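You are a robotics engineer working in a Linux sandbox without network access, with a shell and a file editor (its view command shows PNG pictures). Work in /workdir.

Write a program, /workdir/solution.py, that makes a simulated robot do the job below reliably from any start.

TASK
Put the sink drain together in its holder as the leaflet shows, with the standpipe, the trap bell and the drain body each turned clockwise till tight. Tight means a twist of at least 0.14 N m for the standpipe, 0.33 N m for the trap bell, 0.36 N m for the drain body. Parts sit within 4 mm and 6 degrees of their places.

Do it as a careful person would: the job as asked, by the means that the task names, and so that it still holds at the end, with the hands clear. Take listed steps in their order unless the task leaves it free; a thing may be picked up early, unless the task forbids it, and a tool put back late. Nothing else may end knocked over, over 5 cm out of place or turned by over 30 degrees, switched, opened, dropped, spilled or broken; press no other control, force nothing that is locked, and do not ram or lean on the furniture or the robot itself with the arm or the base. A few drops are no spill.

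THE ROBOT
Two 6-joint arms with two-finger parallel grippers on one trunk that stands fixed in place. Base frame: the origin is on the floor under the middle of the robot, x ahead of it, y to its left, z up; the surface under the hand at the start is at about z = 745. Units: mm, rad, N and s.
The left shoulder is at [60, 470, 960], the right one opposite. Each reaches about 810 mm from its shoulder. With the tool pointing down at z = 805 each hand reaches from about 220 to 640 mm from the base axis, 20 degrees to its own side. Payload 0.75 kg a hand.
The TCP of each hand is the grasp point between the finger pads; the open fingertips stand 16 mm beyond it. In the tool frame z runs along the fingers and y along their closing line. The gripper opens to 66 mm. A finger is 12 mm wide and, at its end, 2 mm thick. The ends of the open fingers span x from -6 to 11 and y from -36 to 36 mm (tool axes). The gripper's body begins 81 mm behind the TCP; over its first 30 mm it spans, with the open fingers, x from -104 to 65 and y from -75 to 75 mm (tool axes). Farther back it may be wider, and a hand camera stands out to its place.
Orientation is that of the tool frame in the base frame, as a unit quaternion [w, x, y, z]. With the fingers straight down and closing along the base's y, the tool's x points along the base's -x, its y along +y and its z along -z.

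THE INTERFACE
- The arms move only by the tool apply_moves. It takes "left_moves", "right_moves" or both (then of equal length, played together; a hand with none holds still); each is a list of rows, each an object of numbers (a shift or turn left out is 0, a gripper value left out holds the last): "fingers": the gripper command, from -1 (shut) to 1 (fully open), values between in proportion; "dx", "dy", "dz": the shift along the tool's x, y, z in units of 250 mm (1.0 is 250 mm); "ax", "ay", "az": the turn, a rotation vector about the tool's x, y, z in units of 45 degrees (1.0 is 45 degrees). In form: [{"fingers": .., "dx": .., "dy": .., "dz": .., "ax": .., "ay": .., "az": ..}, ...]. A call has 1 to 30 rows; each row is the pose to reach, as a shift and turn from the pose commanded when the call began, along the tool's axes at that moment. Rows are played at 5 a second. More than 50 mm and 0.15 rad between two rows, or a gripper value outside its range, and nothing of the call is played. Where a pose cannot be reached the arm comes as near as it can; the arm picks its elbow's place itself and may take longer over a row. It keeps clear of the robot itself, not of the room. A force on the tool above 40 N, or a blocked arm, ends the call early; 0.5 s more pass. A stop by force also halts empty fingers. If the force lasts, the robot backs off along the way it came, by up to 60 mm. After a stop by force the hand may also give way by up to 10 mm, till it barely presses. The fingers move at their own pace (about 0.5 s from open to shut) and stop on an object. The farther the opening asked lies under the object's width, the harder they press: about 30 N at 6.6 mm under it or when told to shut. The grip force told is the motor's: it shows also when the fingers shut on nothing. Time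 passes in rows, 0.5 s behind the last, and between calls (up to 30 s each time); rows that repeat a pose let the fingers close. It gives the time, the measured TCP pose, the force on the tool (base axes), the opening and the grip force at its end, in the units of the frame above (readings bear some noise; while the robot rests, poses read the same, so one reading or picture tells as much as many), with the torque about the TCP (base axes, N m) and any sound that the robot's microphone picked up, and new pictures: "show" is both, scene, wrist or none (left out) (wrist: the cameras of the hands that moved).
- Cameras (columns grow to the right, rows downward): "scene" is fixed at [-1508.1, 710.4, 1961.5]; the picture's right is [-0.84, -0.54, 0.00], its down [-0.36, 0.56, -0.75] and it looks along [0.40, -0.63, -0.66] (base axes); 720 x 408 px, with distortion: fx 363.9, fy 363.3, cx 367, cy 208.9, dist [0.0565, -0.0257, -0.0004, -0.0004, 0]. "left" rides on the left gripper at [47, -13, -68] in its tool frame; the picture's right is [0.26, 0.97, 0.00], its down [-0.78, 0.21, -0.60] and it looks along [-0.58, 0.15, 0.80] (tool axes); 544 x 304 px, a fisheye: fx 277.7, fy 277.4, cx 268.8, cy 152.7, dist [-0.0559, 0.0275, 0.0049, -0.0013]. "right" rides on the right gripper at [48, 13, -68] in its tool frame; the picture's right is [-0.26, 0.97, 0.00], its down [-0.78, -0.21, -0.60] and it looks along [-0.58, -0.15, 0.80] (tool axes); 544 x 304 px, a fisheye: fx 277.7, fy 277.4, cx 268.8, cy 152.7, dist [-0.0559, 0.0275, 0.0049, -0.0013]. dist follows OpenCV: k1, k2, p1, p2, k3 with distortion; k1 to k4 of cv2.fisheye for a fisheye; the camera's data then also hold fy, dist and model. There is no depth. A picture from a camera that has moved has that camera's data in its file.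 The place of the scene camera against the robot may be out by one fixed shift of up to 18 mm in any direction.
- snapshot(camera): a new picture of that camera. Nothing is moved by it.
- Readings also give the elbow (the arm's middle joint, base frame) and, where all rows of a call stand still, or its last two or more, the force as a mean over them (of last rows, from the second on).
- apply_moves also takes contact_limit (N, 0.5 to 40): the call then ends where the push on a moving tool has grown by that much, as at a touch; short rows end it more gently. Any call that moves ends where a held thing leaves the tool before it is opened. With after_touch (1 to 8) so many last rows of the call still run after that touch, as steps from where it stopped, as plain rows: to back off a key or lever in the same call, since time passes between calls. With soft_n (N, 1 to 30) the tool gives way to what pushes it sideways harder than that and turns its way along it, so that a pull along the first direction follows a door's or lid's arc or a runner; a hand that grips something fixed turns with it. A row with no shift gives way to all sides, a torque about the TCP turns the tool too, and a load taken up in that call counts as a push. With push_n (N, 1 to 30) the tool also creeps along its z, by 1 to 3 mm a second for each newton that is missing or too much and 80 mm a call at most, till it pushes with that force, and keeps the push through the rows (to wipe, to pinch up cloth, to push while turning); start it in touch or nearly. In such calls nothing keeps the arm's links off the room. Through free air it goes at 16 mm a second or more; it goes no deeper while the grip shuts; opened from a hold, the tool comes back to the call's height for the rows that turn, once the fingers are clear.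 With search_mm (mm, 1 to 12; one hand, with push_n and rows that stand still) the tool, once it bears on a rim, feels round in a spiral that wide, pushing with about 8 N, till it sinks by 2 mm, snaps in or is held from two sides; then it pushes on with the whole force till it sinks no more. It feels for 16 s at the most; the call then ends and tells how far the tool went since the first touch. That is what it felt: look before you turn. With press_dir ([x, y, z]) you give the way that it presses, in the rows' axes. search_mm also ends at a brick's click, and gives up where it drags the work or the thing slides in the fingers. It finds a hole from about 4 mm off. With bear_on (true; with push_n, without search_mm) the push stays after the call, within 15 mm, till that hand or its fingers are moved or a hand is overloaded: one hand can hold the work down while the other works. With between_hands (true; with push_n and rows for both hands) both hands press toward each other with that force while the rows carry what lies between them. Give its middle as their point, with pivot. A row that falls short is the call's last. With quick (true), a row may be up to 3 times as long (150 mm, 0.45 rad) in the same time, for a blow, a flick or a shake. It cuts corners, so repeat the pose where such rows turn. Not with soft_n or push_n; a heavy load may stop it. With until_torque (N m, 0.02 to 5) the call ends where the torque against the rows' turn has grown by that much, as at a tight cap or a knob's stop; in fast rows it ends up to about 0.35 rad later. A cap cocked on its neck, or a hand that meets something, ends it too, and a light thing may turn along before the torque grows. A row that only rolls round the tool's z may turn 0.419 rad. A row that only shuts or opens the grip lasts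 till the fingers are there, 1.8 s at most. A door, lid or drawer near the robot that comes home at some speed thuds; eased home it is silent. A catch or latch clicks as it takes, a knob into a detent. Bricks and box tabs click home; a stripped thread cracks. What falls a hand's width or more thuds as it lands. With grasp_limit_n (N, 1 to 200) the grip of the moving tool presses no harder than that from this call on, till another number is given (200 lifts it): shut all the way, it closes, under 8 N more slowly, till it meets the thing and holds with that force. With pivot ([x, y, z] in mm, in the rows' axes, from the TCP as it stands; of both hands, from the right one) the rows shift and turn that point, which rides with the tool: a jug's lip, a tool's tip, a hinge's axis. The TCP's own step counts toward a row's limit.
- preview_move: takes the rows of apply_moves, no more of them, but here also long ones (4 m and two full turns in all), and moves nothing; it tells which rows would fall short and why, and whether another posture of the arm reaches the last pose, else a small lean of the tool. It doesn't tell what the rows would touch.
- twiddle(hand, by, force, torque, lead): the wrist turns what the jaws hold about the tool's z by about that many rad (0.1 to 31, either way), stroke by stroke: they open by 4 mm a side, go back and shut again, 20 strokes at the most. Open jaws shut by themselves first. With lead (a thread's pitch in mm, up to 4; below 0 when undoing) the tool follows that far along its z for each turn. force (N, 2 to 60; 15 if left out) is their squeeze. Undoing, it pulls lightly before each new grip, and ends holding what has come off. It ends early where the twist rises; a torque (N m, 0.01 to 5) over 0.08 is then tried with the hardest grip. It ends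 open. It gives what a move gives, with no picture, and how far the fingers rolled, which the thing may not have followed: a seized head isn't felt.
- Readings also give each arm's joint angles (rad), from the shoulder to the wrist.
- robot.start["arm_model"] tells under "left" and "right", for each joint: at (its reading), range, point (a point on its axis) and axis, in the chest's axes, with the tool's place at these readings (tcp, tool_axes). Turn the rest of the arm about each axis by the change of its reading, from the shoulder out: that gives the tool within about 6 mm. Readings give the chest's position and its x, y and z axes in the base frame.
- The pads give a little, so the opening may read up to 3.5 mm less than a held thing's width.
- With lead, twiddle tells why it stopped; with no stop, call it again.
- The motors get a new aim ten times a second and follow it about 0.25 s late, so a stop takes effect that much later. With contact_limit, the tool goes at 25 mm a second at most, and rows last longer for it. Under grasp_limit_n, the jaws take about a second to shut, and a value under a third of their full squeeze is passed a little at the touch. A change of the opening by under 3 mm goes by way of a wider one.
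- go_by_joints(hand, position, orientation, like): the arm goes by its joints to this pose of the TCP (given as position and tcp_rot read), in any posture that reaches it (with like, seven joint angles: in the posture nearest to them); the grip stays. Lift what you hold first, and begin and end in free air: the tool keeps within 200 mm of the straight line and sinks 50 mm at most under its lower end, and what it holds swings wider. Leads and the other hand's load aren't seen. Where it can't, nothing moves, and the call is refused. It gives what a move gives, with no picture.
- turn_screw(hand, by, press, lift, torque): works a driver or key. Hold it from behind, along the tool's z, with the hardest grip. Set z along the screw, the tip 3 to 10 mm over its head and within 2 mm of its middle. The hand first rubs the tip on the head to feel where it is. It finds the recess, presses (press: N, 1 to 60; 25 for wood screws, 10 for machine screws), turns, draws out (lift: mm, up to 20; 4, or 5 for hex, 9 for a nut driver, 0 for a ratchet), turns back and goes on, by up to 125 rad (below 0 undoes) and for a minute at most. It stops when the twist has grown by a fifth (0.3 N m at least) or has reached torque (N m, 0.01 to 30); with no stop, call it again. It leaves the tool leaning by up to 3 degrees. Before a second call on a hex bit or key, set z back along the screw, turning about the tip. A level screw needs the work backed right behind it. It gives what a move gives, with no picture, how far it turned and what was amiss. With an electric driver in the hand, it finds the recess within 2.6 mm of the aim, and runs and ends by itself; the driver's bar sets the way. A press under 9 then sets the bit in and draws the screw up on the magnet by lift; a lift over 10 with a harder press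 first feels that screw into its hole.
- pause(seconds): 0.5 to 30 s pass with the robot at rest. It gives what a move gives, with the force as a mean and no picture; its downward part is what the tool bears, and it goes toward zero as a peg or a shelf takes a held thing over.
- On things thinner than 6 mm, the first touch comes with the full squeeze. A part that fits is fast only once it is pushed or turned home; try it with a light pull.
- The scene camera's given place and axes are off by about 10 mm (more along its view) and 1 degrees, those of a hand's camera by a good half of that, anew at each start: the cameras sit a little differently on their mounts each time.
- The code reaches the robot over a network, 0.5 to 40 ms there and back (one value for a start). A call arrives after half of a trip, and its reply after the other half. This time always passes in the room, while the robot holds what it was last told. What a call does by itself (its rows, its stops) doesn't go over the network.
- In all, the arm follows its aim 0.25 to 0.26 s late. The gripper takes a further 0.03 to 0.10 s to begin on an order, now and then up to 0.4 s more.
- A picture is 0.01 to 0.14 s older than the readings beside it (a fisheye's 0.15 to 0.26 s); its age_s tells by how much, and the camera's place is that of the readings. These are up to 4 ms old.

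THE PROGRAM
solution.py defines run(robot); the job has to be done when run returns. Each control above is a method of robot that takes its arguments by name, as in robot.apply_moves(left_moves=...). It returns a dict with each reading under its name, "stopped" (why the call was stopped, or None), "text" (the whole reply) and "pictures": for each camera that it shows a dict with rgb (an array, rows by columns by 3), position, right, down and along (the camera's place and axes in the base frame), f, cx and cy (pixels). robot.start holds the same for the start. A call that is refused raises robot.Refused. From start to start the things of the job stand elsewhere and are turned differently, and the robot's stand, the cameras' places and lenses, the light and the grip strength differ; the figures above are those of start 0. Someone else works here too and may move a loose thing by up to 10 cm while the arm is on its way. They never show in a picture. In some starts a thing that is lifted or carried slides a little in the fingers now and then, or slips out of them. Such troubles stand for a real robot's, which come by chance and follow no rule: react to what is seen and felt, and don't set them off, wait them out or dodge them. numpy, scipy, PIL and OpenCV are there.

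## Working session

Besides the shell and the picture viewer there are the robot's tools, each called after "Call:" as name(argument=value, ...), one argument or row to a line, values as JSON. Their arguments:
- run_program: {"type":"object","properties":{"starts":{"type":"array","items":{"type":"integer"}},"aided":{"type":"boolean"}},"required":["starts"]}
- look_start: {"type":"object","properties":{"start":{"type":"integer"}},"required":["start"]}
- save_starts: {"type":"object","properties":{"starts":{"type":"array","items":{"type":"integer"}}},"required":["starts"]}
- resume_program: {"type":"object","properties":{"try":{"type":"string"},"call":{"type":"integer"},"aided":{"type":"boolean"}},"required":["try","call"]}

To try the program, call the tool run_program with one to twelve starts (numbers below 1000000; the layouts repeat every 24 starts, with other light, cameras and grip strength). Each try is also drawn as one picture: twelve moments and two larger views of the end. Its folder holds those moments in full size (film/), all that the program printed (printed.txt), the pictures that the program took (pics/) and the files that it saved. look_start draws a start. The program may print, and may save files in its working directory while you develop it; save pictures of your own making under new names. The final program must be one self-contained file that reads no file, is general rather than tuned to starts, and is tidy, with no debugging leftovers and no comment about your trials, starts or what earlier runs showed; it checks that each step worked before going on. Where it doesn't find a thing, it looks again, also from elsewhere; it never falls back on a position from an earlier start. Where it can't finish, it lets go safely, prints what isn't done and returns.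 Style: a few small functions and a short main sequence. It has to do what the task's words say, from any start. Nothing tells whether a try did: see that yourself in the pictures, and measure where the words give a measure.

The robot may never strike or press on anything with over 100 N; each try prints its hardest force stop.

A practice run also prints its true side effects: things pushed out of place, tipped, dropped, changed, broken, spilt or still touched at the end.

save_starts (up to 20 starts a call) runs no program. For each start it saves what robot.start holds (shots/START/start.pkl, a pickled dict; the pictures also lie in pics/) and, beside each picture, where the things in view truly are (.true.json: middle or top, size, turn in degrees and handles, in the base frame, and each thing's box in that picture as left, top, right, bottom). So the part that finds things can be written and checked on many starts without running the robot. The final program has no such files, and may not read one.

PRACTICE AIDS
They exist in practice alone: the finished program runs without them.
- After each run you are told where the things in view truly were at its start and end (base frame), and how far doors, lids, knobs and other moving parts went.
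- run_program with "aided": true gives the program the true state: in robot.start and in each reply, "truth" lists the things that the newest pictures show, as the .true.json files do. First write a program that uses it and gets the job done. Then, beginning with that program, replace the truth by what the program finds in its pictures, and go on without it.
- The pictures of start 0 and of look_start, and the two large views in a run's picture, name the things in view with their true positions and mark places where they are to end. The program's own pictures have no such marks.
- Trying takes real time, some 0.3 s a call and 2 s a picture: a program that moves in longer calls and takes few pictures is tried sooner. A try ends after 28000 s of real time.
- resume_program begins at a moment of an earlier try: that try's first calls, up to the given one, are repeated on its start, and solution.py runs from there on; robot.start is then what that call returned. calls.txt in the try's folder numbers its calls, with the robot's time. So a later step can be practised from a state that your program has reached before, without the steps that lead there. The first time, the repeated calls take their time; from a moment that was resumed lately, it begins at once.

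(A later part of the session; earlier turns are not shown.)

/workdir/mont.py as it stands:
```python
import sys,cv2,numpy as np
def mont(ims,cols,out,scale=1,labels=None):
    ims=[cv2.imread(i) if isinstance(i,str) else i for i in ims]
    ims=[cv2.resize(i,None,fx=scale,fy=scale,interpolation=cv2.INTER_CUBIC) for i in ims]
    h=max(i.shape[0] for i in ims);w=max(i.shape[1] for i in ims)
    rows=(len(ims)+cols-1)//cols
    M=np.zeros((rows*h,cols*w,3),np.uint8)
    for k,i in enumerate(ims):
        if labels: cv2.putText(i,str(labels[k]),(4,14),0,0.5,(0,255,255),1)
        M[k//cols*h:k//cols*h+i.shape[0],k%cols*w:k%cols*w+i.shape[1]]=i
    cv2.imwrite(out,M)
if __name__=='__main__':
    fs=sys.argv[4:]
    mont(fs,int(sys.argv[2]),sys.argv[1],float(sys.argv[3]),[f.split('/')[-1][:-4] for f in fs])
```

Call:
run_program(
  starts=[0,1,2,3,4,5,6,7,8,9,10,11],
  aided=true,
)

```text
start 0: the program ran to its end; ended at 1159 s after 474 calls; force stops 0; side effects: none; picture: runs/031_start0/film.png
truly, at the start (base frame, mm): trap cup middle [439.0, 241.0, 778.0], turned -63.0 degrees; gasket middle [332.0, -247.0, 759.0], turned -71.0 degrees; strainer basket middle [485.0, -254.0, 763.0], turned -119.0 degrees; splash guard middle [289.0, -50.0, 758.0], turned 99.0 degrees; standpipe middle [438.0, -141.0, 767.0], turned 175.0 degrees; trap bell middle [295.0, 65.0, 774.0], turned -94.0 degrees; drain body middle [647.0, -311.0, 792.0], turned -16.0 degrees; gasket rest middle [332.0, -247.0, 751.0], turned -71.0 degrees; leaflet middle [716.0, 66.0, 878.0], turned -85.0 degrees; valve plate middle [361.0, -515.0, 750.0], turned -90.0 degrees; dark post middle [525.0, -555.0, 824.0], turned -90.0 degrees; pale post middle [585.0, -555.0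, 827.0], turned -90.0 degrees
truly, at the end (base frame, mm): trap cup middle [440.0, -23.0, 790.0], turned -91.0 degrees; gasket middle [441.0, -10.0, 809.0], turned -39.0 degrees; strainer basket middle [440.0, -9.0, 877.0], turned -90.0 degrees; splash guard middle [289.0, -50.0, 758.0], turned 99.0 degrees; drain body middle [441.0, -9.0, 859.0], turned -170.0 degrees; valve plate middle [361.0, -515.0, 750.0], turned -90.0 degrees; dark post middle [525.0, -555.0, 824.0], turned -90.0 degrees; gasket rest middle [330.0, -246.0, 751.0], turned -70.0 degrees; dark post middle [525.0, -615.0, 824.0], turned -90.0 degrees; pale post middle [585.0, -555.0, 827.0], turned -90.0 degrees; wide ring plate middle [349.0, -665.0, 750.0], turned 90.0 degrees; pale post middle [585.0, -615.0, 827.0], turned -90.0 degrees; dark post middle [525.0, -675.0, 824.0], turned -90.0 degrees; post holder middle [555.0, -615.0, 762.0], turned -90.0 degrees; pale post middle [585.0, -675.0, 827.0], turned -90.0 degrees
FAILED 474 Failure('the strainer basket is not found')

start 1: the program ran to its end; ended at 1172 s after 470 calls; force stops 0; side effects: dr body is still touched; picture: runs/031_start1/film.png
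truly, at the start (base frame, mm): trap cup middle [590.0, 181.0, 778.0], turned -82.0 degrees; gasket middle [394.0, -253.0, 759.0], turned -80.0 degrees; strainer basket middle [643.0, -405.0, 763.0], turned -104.0 degrees; splash guard middle [409.0, 118.0, 758.0], turned -13.0 degrees; standpipe middle [399.0, -100.0, 767.0], turned 61.0 degrees; trap bell middle [397.0, 243.0, 774.0], turned 8.0 degrees; drain body middle [605.0, -234.0, 792.0], turned 113.0 degrees; gasket rest middle [394.0, -253.0, 751.0], turned -80.0 degrees; valve plate middle [461.0, -565.0, 750.0], turned -90.0 degrees
truly, at the end (base frame, mm): trap cup middle [540.0, -75.0, 790.0], turned -91.0 degrees; gasket middle [540.0, -60.0, 810.0], turned -63.0 degrees; strainer basket middle [643.0, -405.0, 763.0], turned -104.0 degrees; splash guard middle [409.0, 118.0, 758.0], turned -13.0 degrees; drain body middle [540.0, -62.0, 860.0], turned -30.0 degrees; gasket rest middle [393.0, -252.0, 751.0], turned -80.0 degrees; leaflet middle [857.0, 12.0, 878.0], turned -95.0 degrees
FAILED 470 Failure('the drain body does not get tight')

start 2: the program ran to its end; ended at 1216 s after 487 calls; force stops 0; side effects: none; picture: runs/031_start2/film.png
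truly, at the start (base frame, mm): trap cup middle [519.0, 272.0, 778.0], turned -66.0 degrees; gasket middle [409.0, -159.0, 759.0], turned -99.0 degrees; strainer basket middle [417.0, -316.0, 763.0], turned -74.0 degrees; splash guard middle [326.0, 3.0, 758.0], turned 63.0 degrees; standpipe middle [400.0, 369.0, 767.0], turned -64.0 degrees; trap bell middle [369.0, 171.0, 774.0], turned -59.0 degrees; drain body middle [572.0, -94.0, 792.0], turned 98.0 degrees; gasket rest middle [409.0, -159.0, 751.0], turned -99.0 degrees
truly, at the end (base frame, mm): trap cup middle [490.0, 26.0, 790.0], turned -92.0 degrees; gasket middle [490.0, 40.0, 809.0], turned -110.0 degrees; strainer basket middle [491.0, 40.0, 877.0], turned -87.0 degrees; splash guard middle [326.0, 3.0, 758.0], turned 63.0 degrees; drain body middle [491.0, 40.0, 859.0], turned -60.0 degrees; valve plate middle [411.0, -465.0, 750.0], turned -90.0 degrees; dark post middle [575.0, -505.0, 824.0], turned -90.0 degrees; wide ring plate middle [399.0, -615.0, 750.0], turned 90.0 degrees; dark post middle [575.0, -565.0, 824.0], turned -90.0 degrees; pale post middle [635.0, -505.0, 827.0], turned -90.0 degrees; dark post middle [575.0, -625.0, 824.0], turned -90.0 degrees; gasket rest middle [407.0, -160.0, 751.0], turned -99.0 degrees; pale post middle [635.0, -565.0, 827.0], turned -90.0 degrees; post holder middle [605.0, -565.0, 762.0], turned -90.0 degrees; pale post middle [635.0, -625.0, 827.0], turned -90.0 degrees; drip valve middle [335.0, -770.0, 777.0], turned -90.0 degrees
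FAILED 487 Failure('the strainer basket is not found')

start 3: the program ran to its end; ended at 1256 s after 499 calls; force stops 0; side effects: dr body is still touched; picture: runs/031_start3/film.png
truly, at the start (base frame, mm): trap cup middle [570.0, 255.0, 778.0], turned -75.0 degrees; gasket middle [394.0, -208.0, 759.0], turned -94.0 degrees; strainer basket middle [604.0, -333.0, 763.0], turned -101.0 degrees; splash guard middle [388.0, -22.0, 758.0], turned 79.0 degrees; standpipe middle [483.0, 121.0, 767.0], turned 162.0 degrees; trap bell middle [419.0, 284.0, 774.0], turned -28.0 degrees; drain body middle [613.0, -187.0, 792.0], turned 104.0 degrees; drip valve middle [385.0, -820.0, 777.0], turned -90.0 degrees; valve holder middle [385.0, -820.0, 763.0], turned -90.0 degrees; wide ring plate middle [449.0, -665.0, 750.0], turned 90.0 degrees; tower base middle [545.0, -850.0, 762.0], turned -90.0 degrees; dark post middle [625.0, -675.0, 824.0], turned -90.0 degrees; valve plate middle [461.0, -515.0, 750.0], turned -90.0 degrees; dark post middle [625.0, -615.0, 824.0], turned -90.0 degrees; dark post middle [625.0, -555.0, 824.0], turned -90.0 degrees; gasket rest middle [394.0, -208.0, 751.0], turned -94.0 degrees
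truly, at the end (base frame, mm): trap cup middle [541.0, -23.0, 791.0], turned -91.0 degrees; gasket middle [541.0, -8.0, 811.0], turned -122.0 degrees; strainer basket middle [604.0, -333.0, 763.0], turned -101.0 degrees; splash guard middle [388.0, -22.0, 758.0], turned 79.0 degrees; drain body middle [542.0, -8.0, 861.0], turned -17.0 degrees; gasket rest middle [393.0, -211.0, 751.0], turned -95.0 degrees; leaflet middle [841.0, 105.0, 878.0], turned -79.0 degrees
FAILED 499 Failure('the drain body does not get tight')

start 4: the program ran to its end; ended at 1263 s after 516 calls; force stops 0; side effects: none; picture: runs/031_start4/film.png
truly, at the start (base frame, mm): trap cup middle [518.0, 217.0, 778.0], turned -104.0 degrees; gasket middle [323.0, -247.0, 759.0], turned -105.0 degrees; strainer basket middle [513.0, -331.0, 763.0], turned -71.0 degrees; splash guard middle [301.0, 54.0, 758.0], turned -63.0 degrees; standpipe middle [400.0, 128.0, 767.0], turned -179.0 degrees; trap bell middle [301.0, 177.0, 774.0], turned -146.0 degrees; drain body middle [545.0, -182.0, 792.0], turned -78.0 degrees; gasket rest middle [323.0, -247.0, 751.0], turned -105.0 degrees; valve plate middle [361.0, -515.0, 750.0], turned -90.0 degrees; leaflet middle [756.0, -87.0, 878.0], turned -88.0 degrees; dark post middle [525.0, -555.0, 824.0], turned -90.0 degrees
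truly, at the end (base frame, mm): trap cup middle [441.0, -24.0, 790.0], turned -91.0 degrees; gasket middle [441.0, -9.0, 809.0], turned -118.0 degrees; strainer basket middle [441.0, -9.0, 877.0], turned 92.0 degrees; splash guard middle [301.0, 54.0, 758.0], turned -63.0 degrees; drain body middle [441.0, -10.0, 859.0], turned 118.0 degrees; valve plate middle [361.0, -515.0, 750.0], turned -90.0 degrees; dark post middle [525.0, -555.0, 824.0], turned -90.0 degrees; gasket rest middle [325.0, -248.0, 751.0], turned -105.0 degrees; dark post middle [525.0, -615.0, 824.0], turned -90.0 degrees; pale post middle [585.0, -555.0, 827.0], turned -90.0 degrees; wide ring plate middle [349.0, -665.0, 750.0], turned 90.0 degrees; pale post middle [585.0, -615.0, 827.0], turned -90.0 degrees; dark post middle [525.0, -675.0, 824.0], turned -90.0 degrees; post holder middle [555.0, -615.0, 762.0], turned -90.0 degrees; pale post middle [585.0, -675.0, 827.0], turned -90.0 degrees
FAILED 516 Failure('the strainer basket is not found')

start 5: the program ran to its end; ended at 1457 s after 587 calls; force stops 0; side effects: none; picture: runs/031_start5/film.png
truly, at the start (base frame, mm): trap cup middle [553.0, 282.0, 778.0], turned -85.0 degrees; gasket middle [415.0, -81.0, 759.0], turned -78.0 degrees; strainer basket middle [537.0, -231.0, 763.0], turned -108.0 degrees; splash guard middle [413.0, 346.0, 758.0], turned -98.0 degrees; standpipe middle [553.0, 400.0, 767.0], turned 152.0 degrees; trap bell middle [394.0, 125.0, 774.0], turned -78.0 degrees; drain body middle [590.0, -73.0, 792.0], turned -149.0 degrees; gasket rest middle [415.0, -81.0, 751.0], turned -78.0 degrees; valve plate middle [461.0, -415.0, 750.0], turned -90.0 degrees; leaflet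 middle [812.0, 188.0, 878.0], turned -95.0 degrees
truly, at the end (base frame, mm): trap cup middle [540.0, 76.0, 790.0], turned -90.0 degrees; gasket middle [540.0, 90.0, 809.0], turned -54.0 degrees; strainer basket middle [542.0, 90.0, 877.0], turned 86.0 degrees; splash guard middle [413.0, 346.0, 758.0], turned -98.0 degrees; drain body middle [540.0, 90.0, 859.0], turned 46.0 degrees; valve plate middle [461.0, -415.0, 750.0], turned -90.0 degrees; wide ring plate middle [449.0, -565.0, 750.0], turned 90.0 degrees; dark post middle [625.0, -455.0, 824.0], turned -90.0 degrees; dark post middle [625.0, -515.0, 824.0], turned -90.0 degrees; drip valve middle [385.0, -720.0, 777.0], turned -90.0 degrees; valve holder middle [385.0, -720.0, 763.0], turned -90.0 degrees; dark post middle [625.0, -575.0, 824.0], turned -90.0 degrees; pale post middle [685.0, -455.0, 827.0], turned -90.0 degrees; pale post middle [685.0, -515.0, 827.0], turned -90.0 degrees; post holder middle [655.0, -515.0, 762.0], turned -90.0 degrees
FAILED 587 Failure('the strainer basket is not found')

start 6: the program ran to its end; ended at 187 s after 74 calls; force stops 0; side effects: none; picture: runs/031_start6/film.png
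truly, at the start (base frame, mm): trap cup middle [528.0, 133.0, 778.0], turned -100.0 degrees; gasket middle [333.0, -300.0, 759.0], turned -94.0 degrees; strainer basket middle [334.0, -437.0, 763.0], turned -85.0 degrees; splash guard middle [304.0, -167.0, 758.0], turned -85.0 degrees; standpipe middle [333.0, 10.0, 767.0], turned -173.0 degrees; trap bell middle [559.0, -28.0, 774.0], turned -136.0 degrees; drain body middle [545.0, -252.0, 792.0], turned 69.0 degrees; gasket rest middle [333.0, -300.0, 751.0], turned -94.0 degrees; valve plate middle [361.0, -615.0, 750.0], turned -90.0 degrees
truly, at the end (base frame, mm): trap cup middle [447.0, -116.0, 804.0], turned -36.0 degrees; gasket middle [333.0, -300.0, 759.0], turned -94.0 degrees; strainer basket middle [334.0, -437.0, 763.0], turned -85.0 degrees; splash guard middle [304.0, -167.0, 758.0], turned -85.0 degrees; standpipe middle [333.0, 10.0, 767.0], turned -173.0 degrees; trap bell middle [559.0, -28.0, 774.0], turned -136.0 degrees; drain body middle [545.0, -252.0, 792.0], turned 69.0 degrees; leaflet middle [745.0, -38.0, 878.0], turned -87.0 degrees; gasket rest middle [333.0, -300.0, 751.0], turned -94.0 degrees; valve plate middle [361.0, -615.0, 750.0], turned -90.0 degrees; dark post middle [525.0, -655.0, 824.0], turned -90.0 degrees; pale post middle [585.0, -655.0, 827.0], turned -90.0 degrees; dark post middle [525.0, -715.0, 824.0], turned -90.0 degrees; wide ring plate middle [349.0, -765.0, 750.0], turned 90.0 degrees; pale post middle [585.0, -715.0, 827.0], turned -90.0 degrees
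FAILED 74 Failure('the left arm was stopped on its way to [468. -80. 863.]')

start 7: the program ran to its end; ended at 1610 s after 670 calls; force stops 0; side effects: none; picture: runs/031_start7/film.png
truly, at the start (base frame, mm): trap cup middle [471.0, 160.0, 778.0], turned -89.0 degrees; gasket middle [343.0, -131.0, 759.0], turned -92.0 degrees; strainer basket middle [374.0, -350.0, 763.0], turned -68.0 degrees; splash guard middle [328.0, 33.0, 758.0], turned 101.0 degrees; standpipe middle [337.0, 169.0, 767.0], turned -111.0 degrees; trap bell middle [514.0, 294.0, 774.0], turned 80.0 degrees; drain body middle [551.0, -152.0, 792.0], turned -113.0 degrees; gasket rest middle [343.0, -131.0, 751.0], turned -92.0 degrees
truly, at the end (base frame, mm): trap cup middle [490.0, -25.0, 790.0], turned -90.0 degrees; gasket middle [490.0, -12.0, 809.0], turned -68.0 degrees; splash guard middle [491.0, -11.0, 908.0], turned 83.0 degrees; drain body middle [490.0, -11.0, 859.0], turned 76.0 degrees; valve plate middle [411.0, -515.0, 750.0], turned -90.0 degrees; dark post middle [575.0, -555.0, 824.0], turned -90.0 degrees; wide ring plate middle [399.0, -665.0, 750.0], turned 90.0 degrees; dark post middle [575.0, -615.0, 824.0], turned -90.0 degrees; pale post middle [635.0, -555.0, 827.0], turned -90.0 degrees; gasket rest middle [341.0, -129.0, 751.0], turned -92.0 degrees; dark post middle [575.0, -675.0, 824.0], turned -90.0 degrees; pale post middle [635.0, -615.0, 827.0], turned -90.0 degrees; post holder middle [605.0, -615.0, 762.0], turned -90.0 degrees
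FAILED 670 Failure('the splash guard is not found')

start 8: the program ran to its end; ended at 1192 s after 485 calls; force stops 0; side effects: none; picture: runs/031_start8/film.png
truly, at the start (base frame, mm): trap cup middle [475.0, 140.0, 778.0], turned -91.0 degrees; gasket middle [376.0, -189.0, 759.0], turned -122.0 degrees; strainer basket middle [487.0, -404.0, 763.0], turned -60.0 degrees; splash guard middle [346.0, -9.0, 758.0], turned -93.0 degrees; standpipe middle [312.0, 214.0, 767.0], turned -110.0 degrees; trap bell middle [597.0, 60.0, 774.0], turned -45.0 degrees; drain body middle [560.0, -213.0, 792.0], turned -76.0 degrees; gasket rest middle [376.0, -189.0, 751.0], turned -122.0 degrees; valve plate middle [411.0, -565.0, 750.0], turned -90.0 degrees; dark post middle [575.0, -605.0, 824.0], turned -90.0 degrees; pale post middle [635.0, -605.0, 827.0], turned -90.0 degrees; dark post middle [575.0, -665.0, 824.0], turned -90.0 degrees
truly, at the end (base frame, mm): trap cup middle [491.0, -74.0, 790.0], turned -90.0 degrees; gasket middle [490.0, -59.0, 809.0], turned -108.0 degrees; strainer basket middle [490.0, -59.0, 877.0], turned 90.0 degrees; splash guard middle [346.0, -9.0, 758.0], turned -93.0 degrees; drain body middle [491.0, -60.0, 859.0], turned 109.0 degrees; valve plate middle [411.0, -565.0, 750.0], turned -90.0 degrees; gasket rest middle [375.0, -190.0, 751.0], turned -122.0 degrees; dark post middle [575.0, -605.0, 824.0], turned -90.0 degrees; dark post middle [575.0, -665.0, 824.0], turned -90.0 degrees; wide ring plate middle [399.0, -715.0, 750.0], turned 90.0 degrees; pale post middle [635.0, -605.0, 827.0], turned -90.0 degrees
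FAILED 485 Failure('the strainer basket is not found')

start 9: the program ran to its end; ended at 1884 s after 786 calls; force stops 0; side effects: none; picture: runs/031_start9/film.png
truly, at the start (base frame, mm): trap cup middle [563.0, 269.0, 778.0], turned -89.0 degrees; gasket middle [389.0, -171.0, 759.0], turned -96.0 degrees; strainer basket middle [552.0, -258.0, 763.0], turned -72.0 degrees; splash guard middle [342.0, 94.0, 758.0], turned 84.0 degrees; standpipe middle [442.0, 240.0, 767.0], turned 24.0 degrees; trap bell middle [333.0, 296.0, 774.0], turned -36.0 degrees; drain body middle [581.0, -87.0, 792.0], turned 86.0 degrees; gasket rest middle [389.0, -171.0, 751.0], turned -96.0 degrees
truly, at the end (base frame, mm): trap cup middle [490.0, 25.0, 790.0], turned -90.0 degrees; gasket middle [490.0, 40.0, 809.0], turned -124.0 degrees; splash guard middle [489.0, 39.0, 908.0], turned 93.0 degrees; drain body middle [490.0, 39.0, 859.0], turned -87.0 degrees; gasket rest middle [386.0, -173.0, 751.0], turned -94.0 degrees
FAILED 786 Failure('the splash guard does not get into its place')

start 10: the program ran to its end; ended at 1426 s after 592 calls; force stops 0; side effects: none; picture: runs/031_start10/film.png
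truly, at the start (base frame, mm): trap cup middle [571.0, 239.0, 778.0], turned -91.0 degrees; gasket middle [393.0, -220.0, 759.0], turned -90.0 degrees; strainer basket middle [416.0, -357.0, 763.0], turned -96.0 degrees; splash guard middle [335.0, 35.0, 758.0], turned 167.0 degrees; standpipe middle [345.0, -120.0, 767.0], turned -144.0 degrees; trap bell middle [401.0, 250.0, 774.0], turned -3.0 degrees; drain body middle [540.0, -177.0, 792.0], turned 21.0 degrees; gasket rest middle [393.0, -220.0, 751.0], turned -90.0 degrees
truly, at the end (base frame, mm): trap cup middle [490.0, -23.0, 790.0], turned -91.0 degrees; gasket middle [491.0, -9.0, 809.0], turned -52.0 degrees; splash guard middle [490.0, -10.0, 908.0], turned 156.0 degrees; drain body middle [490.0, -9.0, 859.0], turned -147.0 degrees; valve plate middle [411.0, -515.0, 750.0], turned -90.0 degrees; gasket rest middle [393.0, -222.0, 751.0], turned -90.0 degrees; dark post middle [575.0, -555.0, 824.0], turned -90.0 degrees; wide ring plate middle [399.0, -665.0, 750.0], turned 90.0 degrees; dark post middle [575.0, -615.0, 824.0], turned -90.0 degrees; pale post middle [635.0, -555.0, 827.0], turned -90.0 degrees; dark post middle [575.0, -675.0, 824.0], turned -90.0 degrees; pale post middle [635.0, -615.0, 827.0], turned -90.0 degrees; post holder middle [605.0, -615.0, 762.0], turned -90.0 degrees
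FAILED 592 Failure('the splash guard is not found')

start 11: the program ran to its end; ended at 1900 s after 802 calls; force stops 0; side effects: dr guard is still touched; picture: runs/031_start11/film.png
truly, at the start (base frame, mm): trap cup middle [531.0, 212.0, 778.0], turned -90.0 degrees; gasket middle [380.0, -147.0, 759.0], turned -89.0 degrees; strainer basket middle [457.0, -298.0, 763.0], turned -85.0 degrees; splash guard middle [343.0, 45.0, 758.0], turned -24.0 degrees; standpipe middle [355.0, 230.0, 767.0], turned 100.0 degrees; trap bell middle [386.0, 346.0, 774.0], turned 149.0 degrees; drain body middle [515.0, -153.0, 792.0], turned -180.0 degrees; gasket rest middle [380.0, -147.0, 751.0], turned -89.0 degrees; valve plate middle [411.0, -465.0, 750.0], turned -90.0 degrees; dark post middle [575.0, -505.0, 824.0], turned -90.0 degrees; pale post middle [635.0, -505.0, 827.0], turned -90.0 degrees
truly, at the end (base frame, mm): trap cup middle [490.0, 26.0, 790.0], turned -91.0 degrees; gasket middle [491.0, 41.0, 809.0], turned -90.0 degrees; strainer basket middle [491.0, 42.0, 877.0], turned -103.0 degrees; splash guard middle [492.0, 39.0, 935.0], turned -8.0 degrees; drain body middle [491.0, 40.0, 859.0], turned 12.0 degrees; gasket rest middle [378.0, -147.0, 751.0], turned -89.0 degrees; leaflet middle [776.0, 55.0, 878.0], turned -86.0 degrees
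FAILED 802 Failure('the left arm cannot reach [492.  37. 951.]')
```

```bash
cd /workdir
for s in 6 0 1; do echo "== $s"; grep -v -e '^holder' -e '  search' -e anchor -e survey runs/031_start$s/log.txt | awk -v s=$s '(s==6&&/STEP 0/)||(s==0&&/STEP 8/)||(s==1&&/STEP 7/){p=1} /Traceback/{p=0} p' | cut -c1-330 | head -30; done
```

```text
== 6
STEP 0 install trap cup cpu 19.01
PLAN trap cup left True 67.11 [ 441.97 -114.96  757.  ] [145.     7.41]
  near trap cup [ 95.2  254.77   0.13] tilt 0.14 (0.93 139) 0.93 139 ERR [ 2.1 -1.1  0.1] yaw 0.3 truetilt 0 #64
  near trap cup [ 94.48 254.86   0.79] tilt 0.40 (0.82 191) 0.93 52 ERR [ 1.4 -1.   0.8] yaw 1.1 truetilt 0 #68
  at [ 0.04  0.09 -0.64  0.02 -0.05 -0.02]
  shut 3.50 32.50 [ 0.03  0.12 -0.61  0.07 -0.08  0.04]
SOUND 74 heard: thud
cut short left stopped in row 14 (left hand): the held thing left the tool; the commanded pose is now the measured one () [-0.95  0.91  0.59  0.13  1.11 -0.35] [-0.48  0.5   1.26 -0.31  0.88  0.42] [-0.95  0.89  0.57  0.14  1.11 -0.35] 74
== 0
STEP 8 install strainer basket cpu 32.89
PLAN strainer basket right True 68.43 [440.7  -11.72 859.  ] [155.    29.03]
  near strainer basket [  44.07 -243.92   -0.48] tilt 0.01 (0.99 108) 0.99 108 ERR [-1.1  0.1 -0.5] yaw -0.8 truetilt 0 #396
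  near strainer basket [  44.08 -244.3    -0.11] tilt 0.09 (0.97 168) 0.97 60 ERR [-1.  -0.3 -0.1] yaw -0.8 truetilt 0 #400
  at [-0.48 -0.58 -0.02  0.25 -0.18 -0.07]
  shut 1.80 30.30 [-0.24  0.34 -0.1  -0.05 -0.04 -0.14]
  held strainer basket [ -0.78  -1.44 167.81] tilt 0.28 (0.73 111) 1.80 [-0.4   0.18  0.    0.08 -0.2  -0.  ] ERR [-0.8 -0.4 -0.2] yaw -0.0 truetilt 0 #410
  held strainer basket [  1.76   0.48 133.07] tilt 0.37 (0.73 109) 1.80 [ 0.12 -0.13 -0.15 -0.11 -0.17 -0.  ] ERR [-0.2 -0.5  1.1] yaw -0.2 truetilt 1 #415
  mouth [-0.05 -0.12  0.33 -0.07  0.07 -0.11]
  pressed [-0.91  0.71 -0.11] (6.10 4.20 11.80)
  base drain body [ 0.64  0.47 67.15] tilt 0.19 (0.90 276) ERR [-0.4 -0.5  0.2] yaw 0.0 truetilt 0 #425
  inspect strainer basket [ -2.74   1.13 118.27] tilt 1.00 (0.64 112) ERR [-2.7  0.1  4.3] yaw -11.3 truetilt 0 #425
  seated? strainer basket [-0.66 -3.37  4.27] 1.00 True
PLAN strainer basket right True 68.85 [440.55 -11.43 859.  ] [155.    11.25]
  near strainer basket [ -2.59  -1.7  122.4 ] tilt 0.98 (0.54 72) 0.68 73 ERR [-2.6 -2.7  8.4] yaw -0.8 truetilt 0 #429
== 1
STEP 7 tighten drain body cpu 40.14
SWEEP drain body right -1 [ 40.  35. 110.]
  grab 12.70 [ 1.35  0.23  0.77  0.13  0.25 -0.29] -0.06
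  turn [94.   93.97] [0.4  2.7  0.11] False 12.60 0.02 ((body 49.00 0 813.00) ( cup -91.00 0 757.00))
  grab 12.00 [-1.42 -0.   -2.01 -0.25  0.09 -0.42] 0.01
  turn [74.   74.12] [-0.6   0.88 -1.01] False 11.90 -0.03 ((body 16.00 1 812.00) ( cup -92.00 1 757.00))
  turn [3.   3.08] [-0.66 -0.54 -0.12] False 11.90 0.01 ((body 12.00 1 812.00) ( cup -92.00 1 756.00))
  turn [3.   2.89] [-0.29  0.27  0.05] False 11.90 0.02 ((body 9.00 1 812.00) ( cup -92.00 1 756.00))
  turn [3.   2.86] [-0.11  0.04 -0.29] False 11.90 -0.03 ((body 7.00 1 812.00) ( cup -92.00 1 757.00))
  turn [3.   3.24] [ 0.12 -0.28  0.22] False 11.90 0.04 ((body 3.00 1 812.00) ( cup -91.00 1 756.00))
  turn [3.   2.92] [-0.13  0.22 -0.31] False 11.90 0.05 ((body 0.00 1 812.00) ( cup -92.00 1 757.00))
  turn [3.   3.36] [-0.2  -0.37 -0.01] False 11.90 -0.02 ((body -3.00 1 812.00) ( cup -91.00 1 756.00))
  turn [3.   2.81] [-0.44 -0.44  0.01] False 11.90 0.03 ((body -6.00 1 812.00) ( cup -91.00 1 756.00))
  turn [3. 3.] [ 0.35  0.27 -0.07] False 11.90 0.04 ((body -9.00 1 812.00) ( cup -91.00 1 756.00))
  turn [3.   2.72] [ 0.13  0.2  -0.1 ] False 11.90 -0.01 ((body -12.00 1 812.00) ( cup -91.00 1 756.00))
  turn [3.   3.41] [-0.65 -0.76 -0.1 ] False 11.90 0.01 ((body -15.00 1 812.00) ( cup -91.00 1 756.00))
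  turn [3.   2.82] [-0.06 -0.1  -0.27] False 11.90 -0.03 ((body -18.00 1 812.00) ( cup -91.00 1 756.00))
  turn [3.   2.75] [ 0.01  0.03 -0.16] False 11.90 -0.08 ((body -21.00 1 812.00) ( cup -91.00 1 756.00))
  turn [3.   2.96] [ 0.29 -0.04 -0.39] False 11.90 -0.10 ((body -24.00 1 812.00) ( cup -91.00 1 756.00))
  turn [3.   3.07] [-0.19  0.35  0.27] False 11.90 0.01 ((body -27.00 1 812.00) ( cup -91.00 1 756.00))
  turn [3.   3.29] [-0.02 -0.55  0.2 ] False 11.90 0.01 ((body -30.00 1 811.00) ( cup -91.00 1 756.00))
```

```bash
cd /workdir; for s in 0 2 4 5 7 8 9 10 11; do echo "== $s"; awk '/STEP 8/{p=1} p' runs/031_start$s/log.txt | grep -e 'inspect' -e held -e pressed | cut -c1-150 | sed 's/strainer //;s/splash //;s/truetilt/tt/' | head -9; done; f=$(ls runs/031_start0/*inspect* | tail -2; ls runs/031_start10/*inspect* | tail -2;  ls runs/031_start9/*inspect* | tail -2); python3 mont.py v/a.png 2 0.8 $f
```

```text
== 0
  held basket [ -0.78  -1.44 167.81] tilt 0.28 (0.73 111) 1.80 [-0.4   0.18  0.    0.08 -0.2  -0.  ] ERR [-0.8 -0.4 -0.2] yaw -0.0 tt 0
  held basket [  1.76   0.48 133.07] tilt 0.37 (0.73 109) 1.80 [ 0.12 -0.13 -0.15 -0.11 -0.17 -0.  ] ERR [-0.2 -0.5  1.1] yaw -0.2 tt 1
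  pressed [-0.91  0.71 -0.11] (6.10 4.20 11.80)
  inspect basket [ -2.74   1.13 118.27] tilt 1.00 (0.64 112) ERR [-2.7  0.1  4.3] yaw -11.3 tt 0 #425
== 2
  held basket [ -0.84  -1.79 169.41] tilt 0.56 (0.77 112) 2.00 [-0.89  0.52 -0.41  0.39  0.04 -6.  ] ERR [-0.8  0.2  0.4] yaw -6.0 tt 1
  held basket [  0.75  -0.63 132.05] tilt 0.41 (0.71 114) 2.00 [-0.59  0.2   0.02  0.02  0.34  3.75] ERR [-0.3 -0.6  0. ] yaw -2.1 tt 0
  pressed [-0.96  0.03  0.02] (3.30 2.50 3.90)
  inspect basket [ -1.64   0.37 118.04] tilt 1.53 (0.69 100) ERR [-2.6  0.4  4. ] yaw 9.0 tt 0 #438
== 4
  held basket [  1.32  -1.1  168.57] tilt 0.28 (0.78 121) 2.00 [-0.79 -0.99  1.81 -0.2   0.67 -5.25] ERR [-0.7 -0.1  0.6] yaw -4.3 tt 1
  held basket [  1.99  -1.2  136.04] tilt 1.82 (0.61 120) 2.00 [ 1.1   1.13  0.14  0.51 -1.93  2.25] ERR [-0.  -1.2  2. ] yaw -2.7 tt 1
  pressed [ 0.48  0.74 -0.12] (8.80 5.60 11.40)
  inspect basket [ -2.27  -2.97 115.17] tilt 3.76 (0.68 95) ERR [-3.3 -4.   1.2] yaw -4.2 tt 0 #467
== 5
  held basket [-149.8   -38.9    36.42] tilt 0.27 (0.87 122) 1.70 [-0.47  0.18 -0.33 -0.24  0.28  0.01] ERR [-0.8  0.1  0.4] yaw -0.1 truetil
  held basket [-149.63  -40.86   11.14] tilt 0.24 (0.90 122) 1.70 [ 0.11  0.04  0.06  0.01 -0.12  0.  ] ERR [-0.6  0.1  0.1] yaw 0.0 tt
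  pressed [-0.01  1.52  0.2 ] (-5.30 -13.80 5.00)
  held basket [ -1.3    1.56 167.42] tilt 0.66 (0.86 112) 1.80 [-0.33 -0.47 -0.24 -0.34 -0.56  6.  ] ERR [-1.3 -0.4  0.4] yaw 6.0 tt 0 
  held basket [ -1.24  -0.32 133.02] tilt 0.22 (0.66 116) 1.80 [ 0.08  0.14 -0.19  0.31 -0.02 -0.75] ERR [-0.2 -0.3  0. ] yaw 5.4 tt 0 
  pressed [ 1.35 -0.79  0.65] (1.90 -1.20 4.30)
  inspect basket [  0.29  -1.4  112.98] tilt 4.04 (0.78 101) ERR [-0.7 -1.4 -1. ] yaw 3.4 tt 0 #503
  held basket [  0.06  -0.49 177.96] tilt 1.11 (0.61 99) 2.00 [ 0.7   0.19  3.7   0.52 -0.98  5.25] ERR [ 0.1 -0.5  3. ] yaw 5.5 tt 2 #
  held basket [ -0.28   0.21 130.05] tilt 1.05 (0.64 106) 2.00 [-0.45 -0.58 -1.12 -1.24  0.25 -2.25] ERR [-0.3  0.2  1. ] yaw 3.7 tt 1 
== 7
  held basket [ -0.32  -0.4  159.56] tilt 0.24 (0.83 111) 1.60 [-0.56 -0.08  1.71  0.55  0.88 -1.5 ] ERR [-1.3  0.6  0.6] yaw -1.5 tt 1
  held basket [  0.48  -1.15 131.82] tilt 1.16 (0.77 112) 1.60 [ 0.59  0.17 -0.37  0.19 -0.84  0.75] ERR [-0.5 -1.2  0.8] yaw -0.3 tt 1
  pressed [ 0.24  0.25 -0.74] (-4.00 -4.00 4.80)
  inspect basket [ -0.52   0.06 112.82] tilt 2.78 (0.79 92) ERR [-1.5 -0.9 -1.2] yaw 0.0 tt 0 #502
  held guard [  1.61   0.39 178.65] tilt 1.26 (0.81 77) 18.00 [ 0.36  0.08 -0.6   0.75 -0.1  -0.  ] ERR [-0.4  0.4  0.6] yaw 0.0 tt 1 #54
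  held guard [  0.96   0.67 169.75] tilt 0.08 (0.91 77) 18.00 [-0.48 -0.33 -0.02 -0.45  0.29 -0.  ] ERR [-1.  -0.3  0.7] yaw 0.0 tt 1 #55
  pressed [0.6  0.9  0.13] (3.30 5.20 9.70)
  inspect guard [  2.54  -0.07 153.59] tilt 1.89 (0.65 62) ERR [ 0.5 -1.1  3.6] yaw 0.0 tt 0 #560
  held guard [  3.62   3.54 162.35] tilt 0.82 (0.87 82) 17.50 [ 2.24  4.38 -8.63  0.17 -0.96 -0.  ] ERR [-0.4 -0.5  1.4] yaw 0.0 tt 2 #57
== 8
  held basket [  1.65  -0.38 167.69] tilt 0.39 (0.90 120) 2.00 [-0.08  0.32 -0.43  0.04  0.4  -0.01] ERR [ 0.7 -0.4 -0.3] yaw 0.5 tt 1 
  held basket [  1.39   0.28 133.31] tilt 0.41 (0.74 118) 2.00 [-0.43  0.13  0.02  0.14  0.54 -0.  ] ERR [ 1.4 -0.7 -0.7] yaw 0.7 tt 1 
  pressed [-0.12  1.54 -0.  ] (-0.70 -2.20 4.70)
  inspect basket [  3.76  -0.54 114.99] tilt 2.31 (0.59 96) ERR [ 3.8 -1.5  1. ] yaw -12.0 tt 0 #436
== 9
  held basket [  2.05   0.79 173.51] tilt 0.72 (0.91 103) 2.00 [ 0.42  0.78  1.41 -0.1  -0.58  0.  ] ERR [-0.9 -0.2  0.5] yaw -0.2 tt 1
  held basket [  1.49   0.42 136.9 ] tilt 0.38 (0.87 104) 2.00 [ 0.18 -0.07  0.05 -0.03 -0.13 -3.75] ERR [-0.5  0.4 -0.1] yaw -3.7 tt 0
  pressed [1.59 0.72 2.22] (8.00 5.70 4.10)
  pressed [0.9  1.71 2.14] (11.70 7.90 -1.70)
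  pressed [0.96 1.28 0.04] (22.50 17.00 -0.30)
  inspect basket [  1.27   0.38 113.03] tilt 3.47 (0.93 96) ERR [-0.7 -0.6 -1. ] yaw -3.0 tt 0 #468
  held guard [  0.26   0.84 173.39] tilt 0.64 (0.91 71) 18.30 [ 0.73 -0.12  1.18 -0.94  0.25 -0.  ] ERR [0.3 0.8 0.4] yaw 0.0 tt 0 #488
  held guard [  0.62   1.03 167.91] tilt 0.42 (0.87 69) 18.30 [ 0.26  0.05  0.03 -0.55 -0.05  0.  ] ERR [0.6 1.  0.9] yaw 0.0 tt 1 #491
  pressed [ 1.63 -2.11  5.91] (3.20 -2.60 11.40)
== 10
  held basket [ -1.1   -0.61 163.78] tilt 0.73 (0.85 106) 2.00 [ 0.08  0.63  0.47 -0.02 -0.8  -0.76] ERR [-1.1  0.4  0.8] yaw -0.7 tt 1
  held basket [  1.     0.02 136.65] tilt 0.09 (0.75 108) 2.00 [-0.07 -0.06 -0.04  0.19  0.06  0.75] ERR [-1.   0.   0.6] yaw -0.2 tt 0
  pressed [-0.62  1.02 -0.23] (-2.70 -3.50 6.40)
  inspect basket [ -0.31  -0.   112.5 ] tilt 2.79 (0.91 92) ERR [-0.3 -2.  -1.5] yaw 1.5 tt 0 #504
  held guard [  0.82   1.9  173.31] tilt 0.77 (0.83 70) 18.40 [ 0.86  0.68  0.68  0.87 -0.04 -0.  ] ERR [-0.2 -0.1 -0.7] yaw 0.0 tt 0 #52
  held guard [  0.9    1.33 167.7 ] tilt 0.37 (0.78 70) 18.40 [-0.17 -0.08  0.06  0.09  0.06 -0.  ] ERR [-0.1  0.3 -0.3] yaw 0.0 tt 0 #53
  pressed [-0.6 -0.8 -0.7] (2.70 2.70 7.20)
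  inspect guard [  0.1    0.45 155.45] tilt 3.24 (0.80 78) ERR [0.1 0.4 5.4] yaw 0.0 tt 0 #541
== 11
  held basket [  2.23  -2.82 169.88] tilt 0.43 (0.93 118) 1.80 [-1.07  0.53 -0.16  0.49  0.08 12.  ] ERR [ 0.2 -1.8 -0.1] yaw 12.8 tt 0
  held basket [  0.33  -0.19 132.01] tilt 0.08 (0.86 119) 1.80 [ 0.1   0.03 -0.04  0.06 -0.03  0.75] ERR [ 0.3 -1.2  0. ] yaw 12.7 tt 0
  pressed [-0.25  0.64 -0.51] (-1.20 -1.50 4.40)
  inspect basket [ -2.16   3.44 114.73] tilt 5.23 (0.64 94) ERR [-3.2  1.4  0.7] yaw 4.6 tt 0 #461
  held basket [  1.39  -1.72 176.15] tilt 3.08 (0.85 106) 1.80 [-1.93 -0.61  0.47 -0.57  2.72  5.24] ERR [ 0.4 -0.7  3.2] yaw 6.5 tt 3 
  held basket [  1.41  -0.44 132.87] tilt 0.34 (0.69 109) 1.80 [ 0.03  0.23  0.13 -0.02 -0.21  0.  ] ERR [-0.6  0.6 -0.1] yaw 6.7 tt 0 
  pressed [0.28 0.37 0.43] (2.50 -1.30 4.70)
  inspect basket [ -0.91   2.01 114.83] tilt 4.57 (0.73 96) ERR [-2.9  2.   0.8] yaw 4.7 tt 0 #498
  held basket [  1.73  -3.56 172.74] tilt 6.39 (0.87 110) 1.90 [-3.74 -0.38 -1.8   0.06  6.24  7.49] ERR [-0.3 -1.5  5.7] yaw 8.6 tt 6 
```

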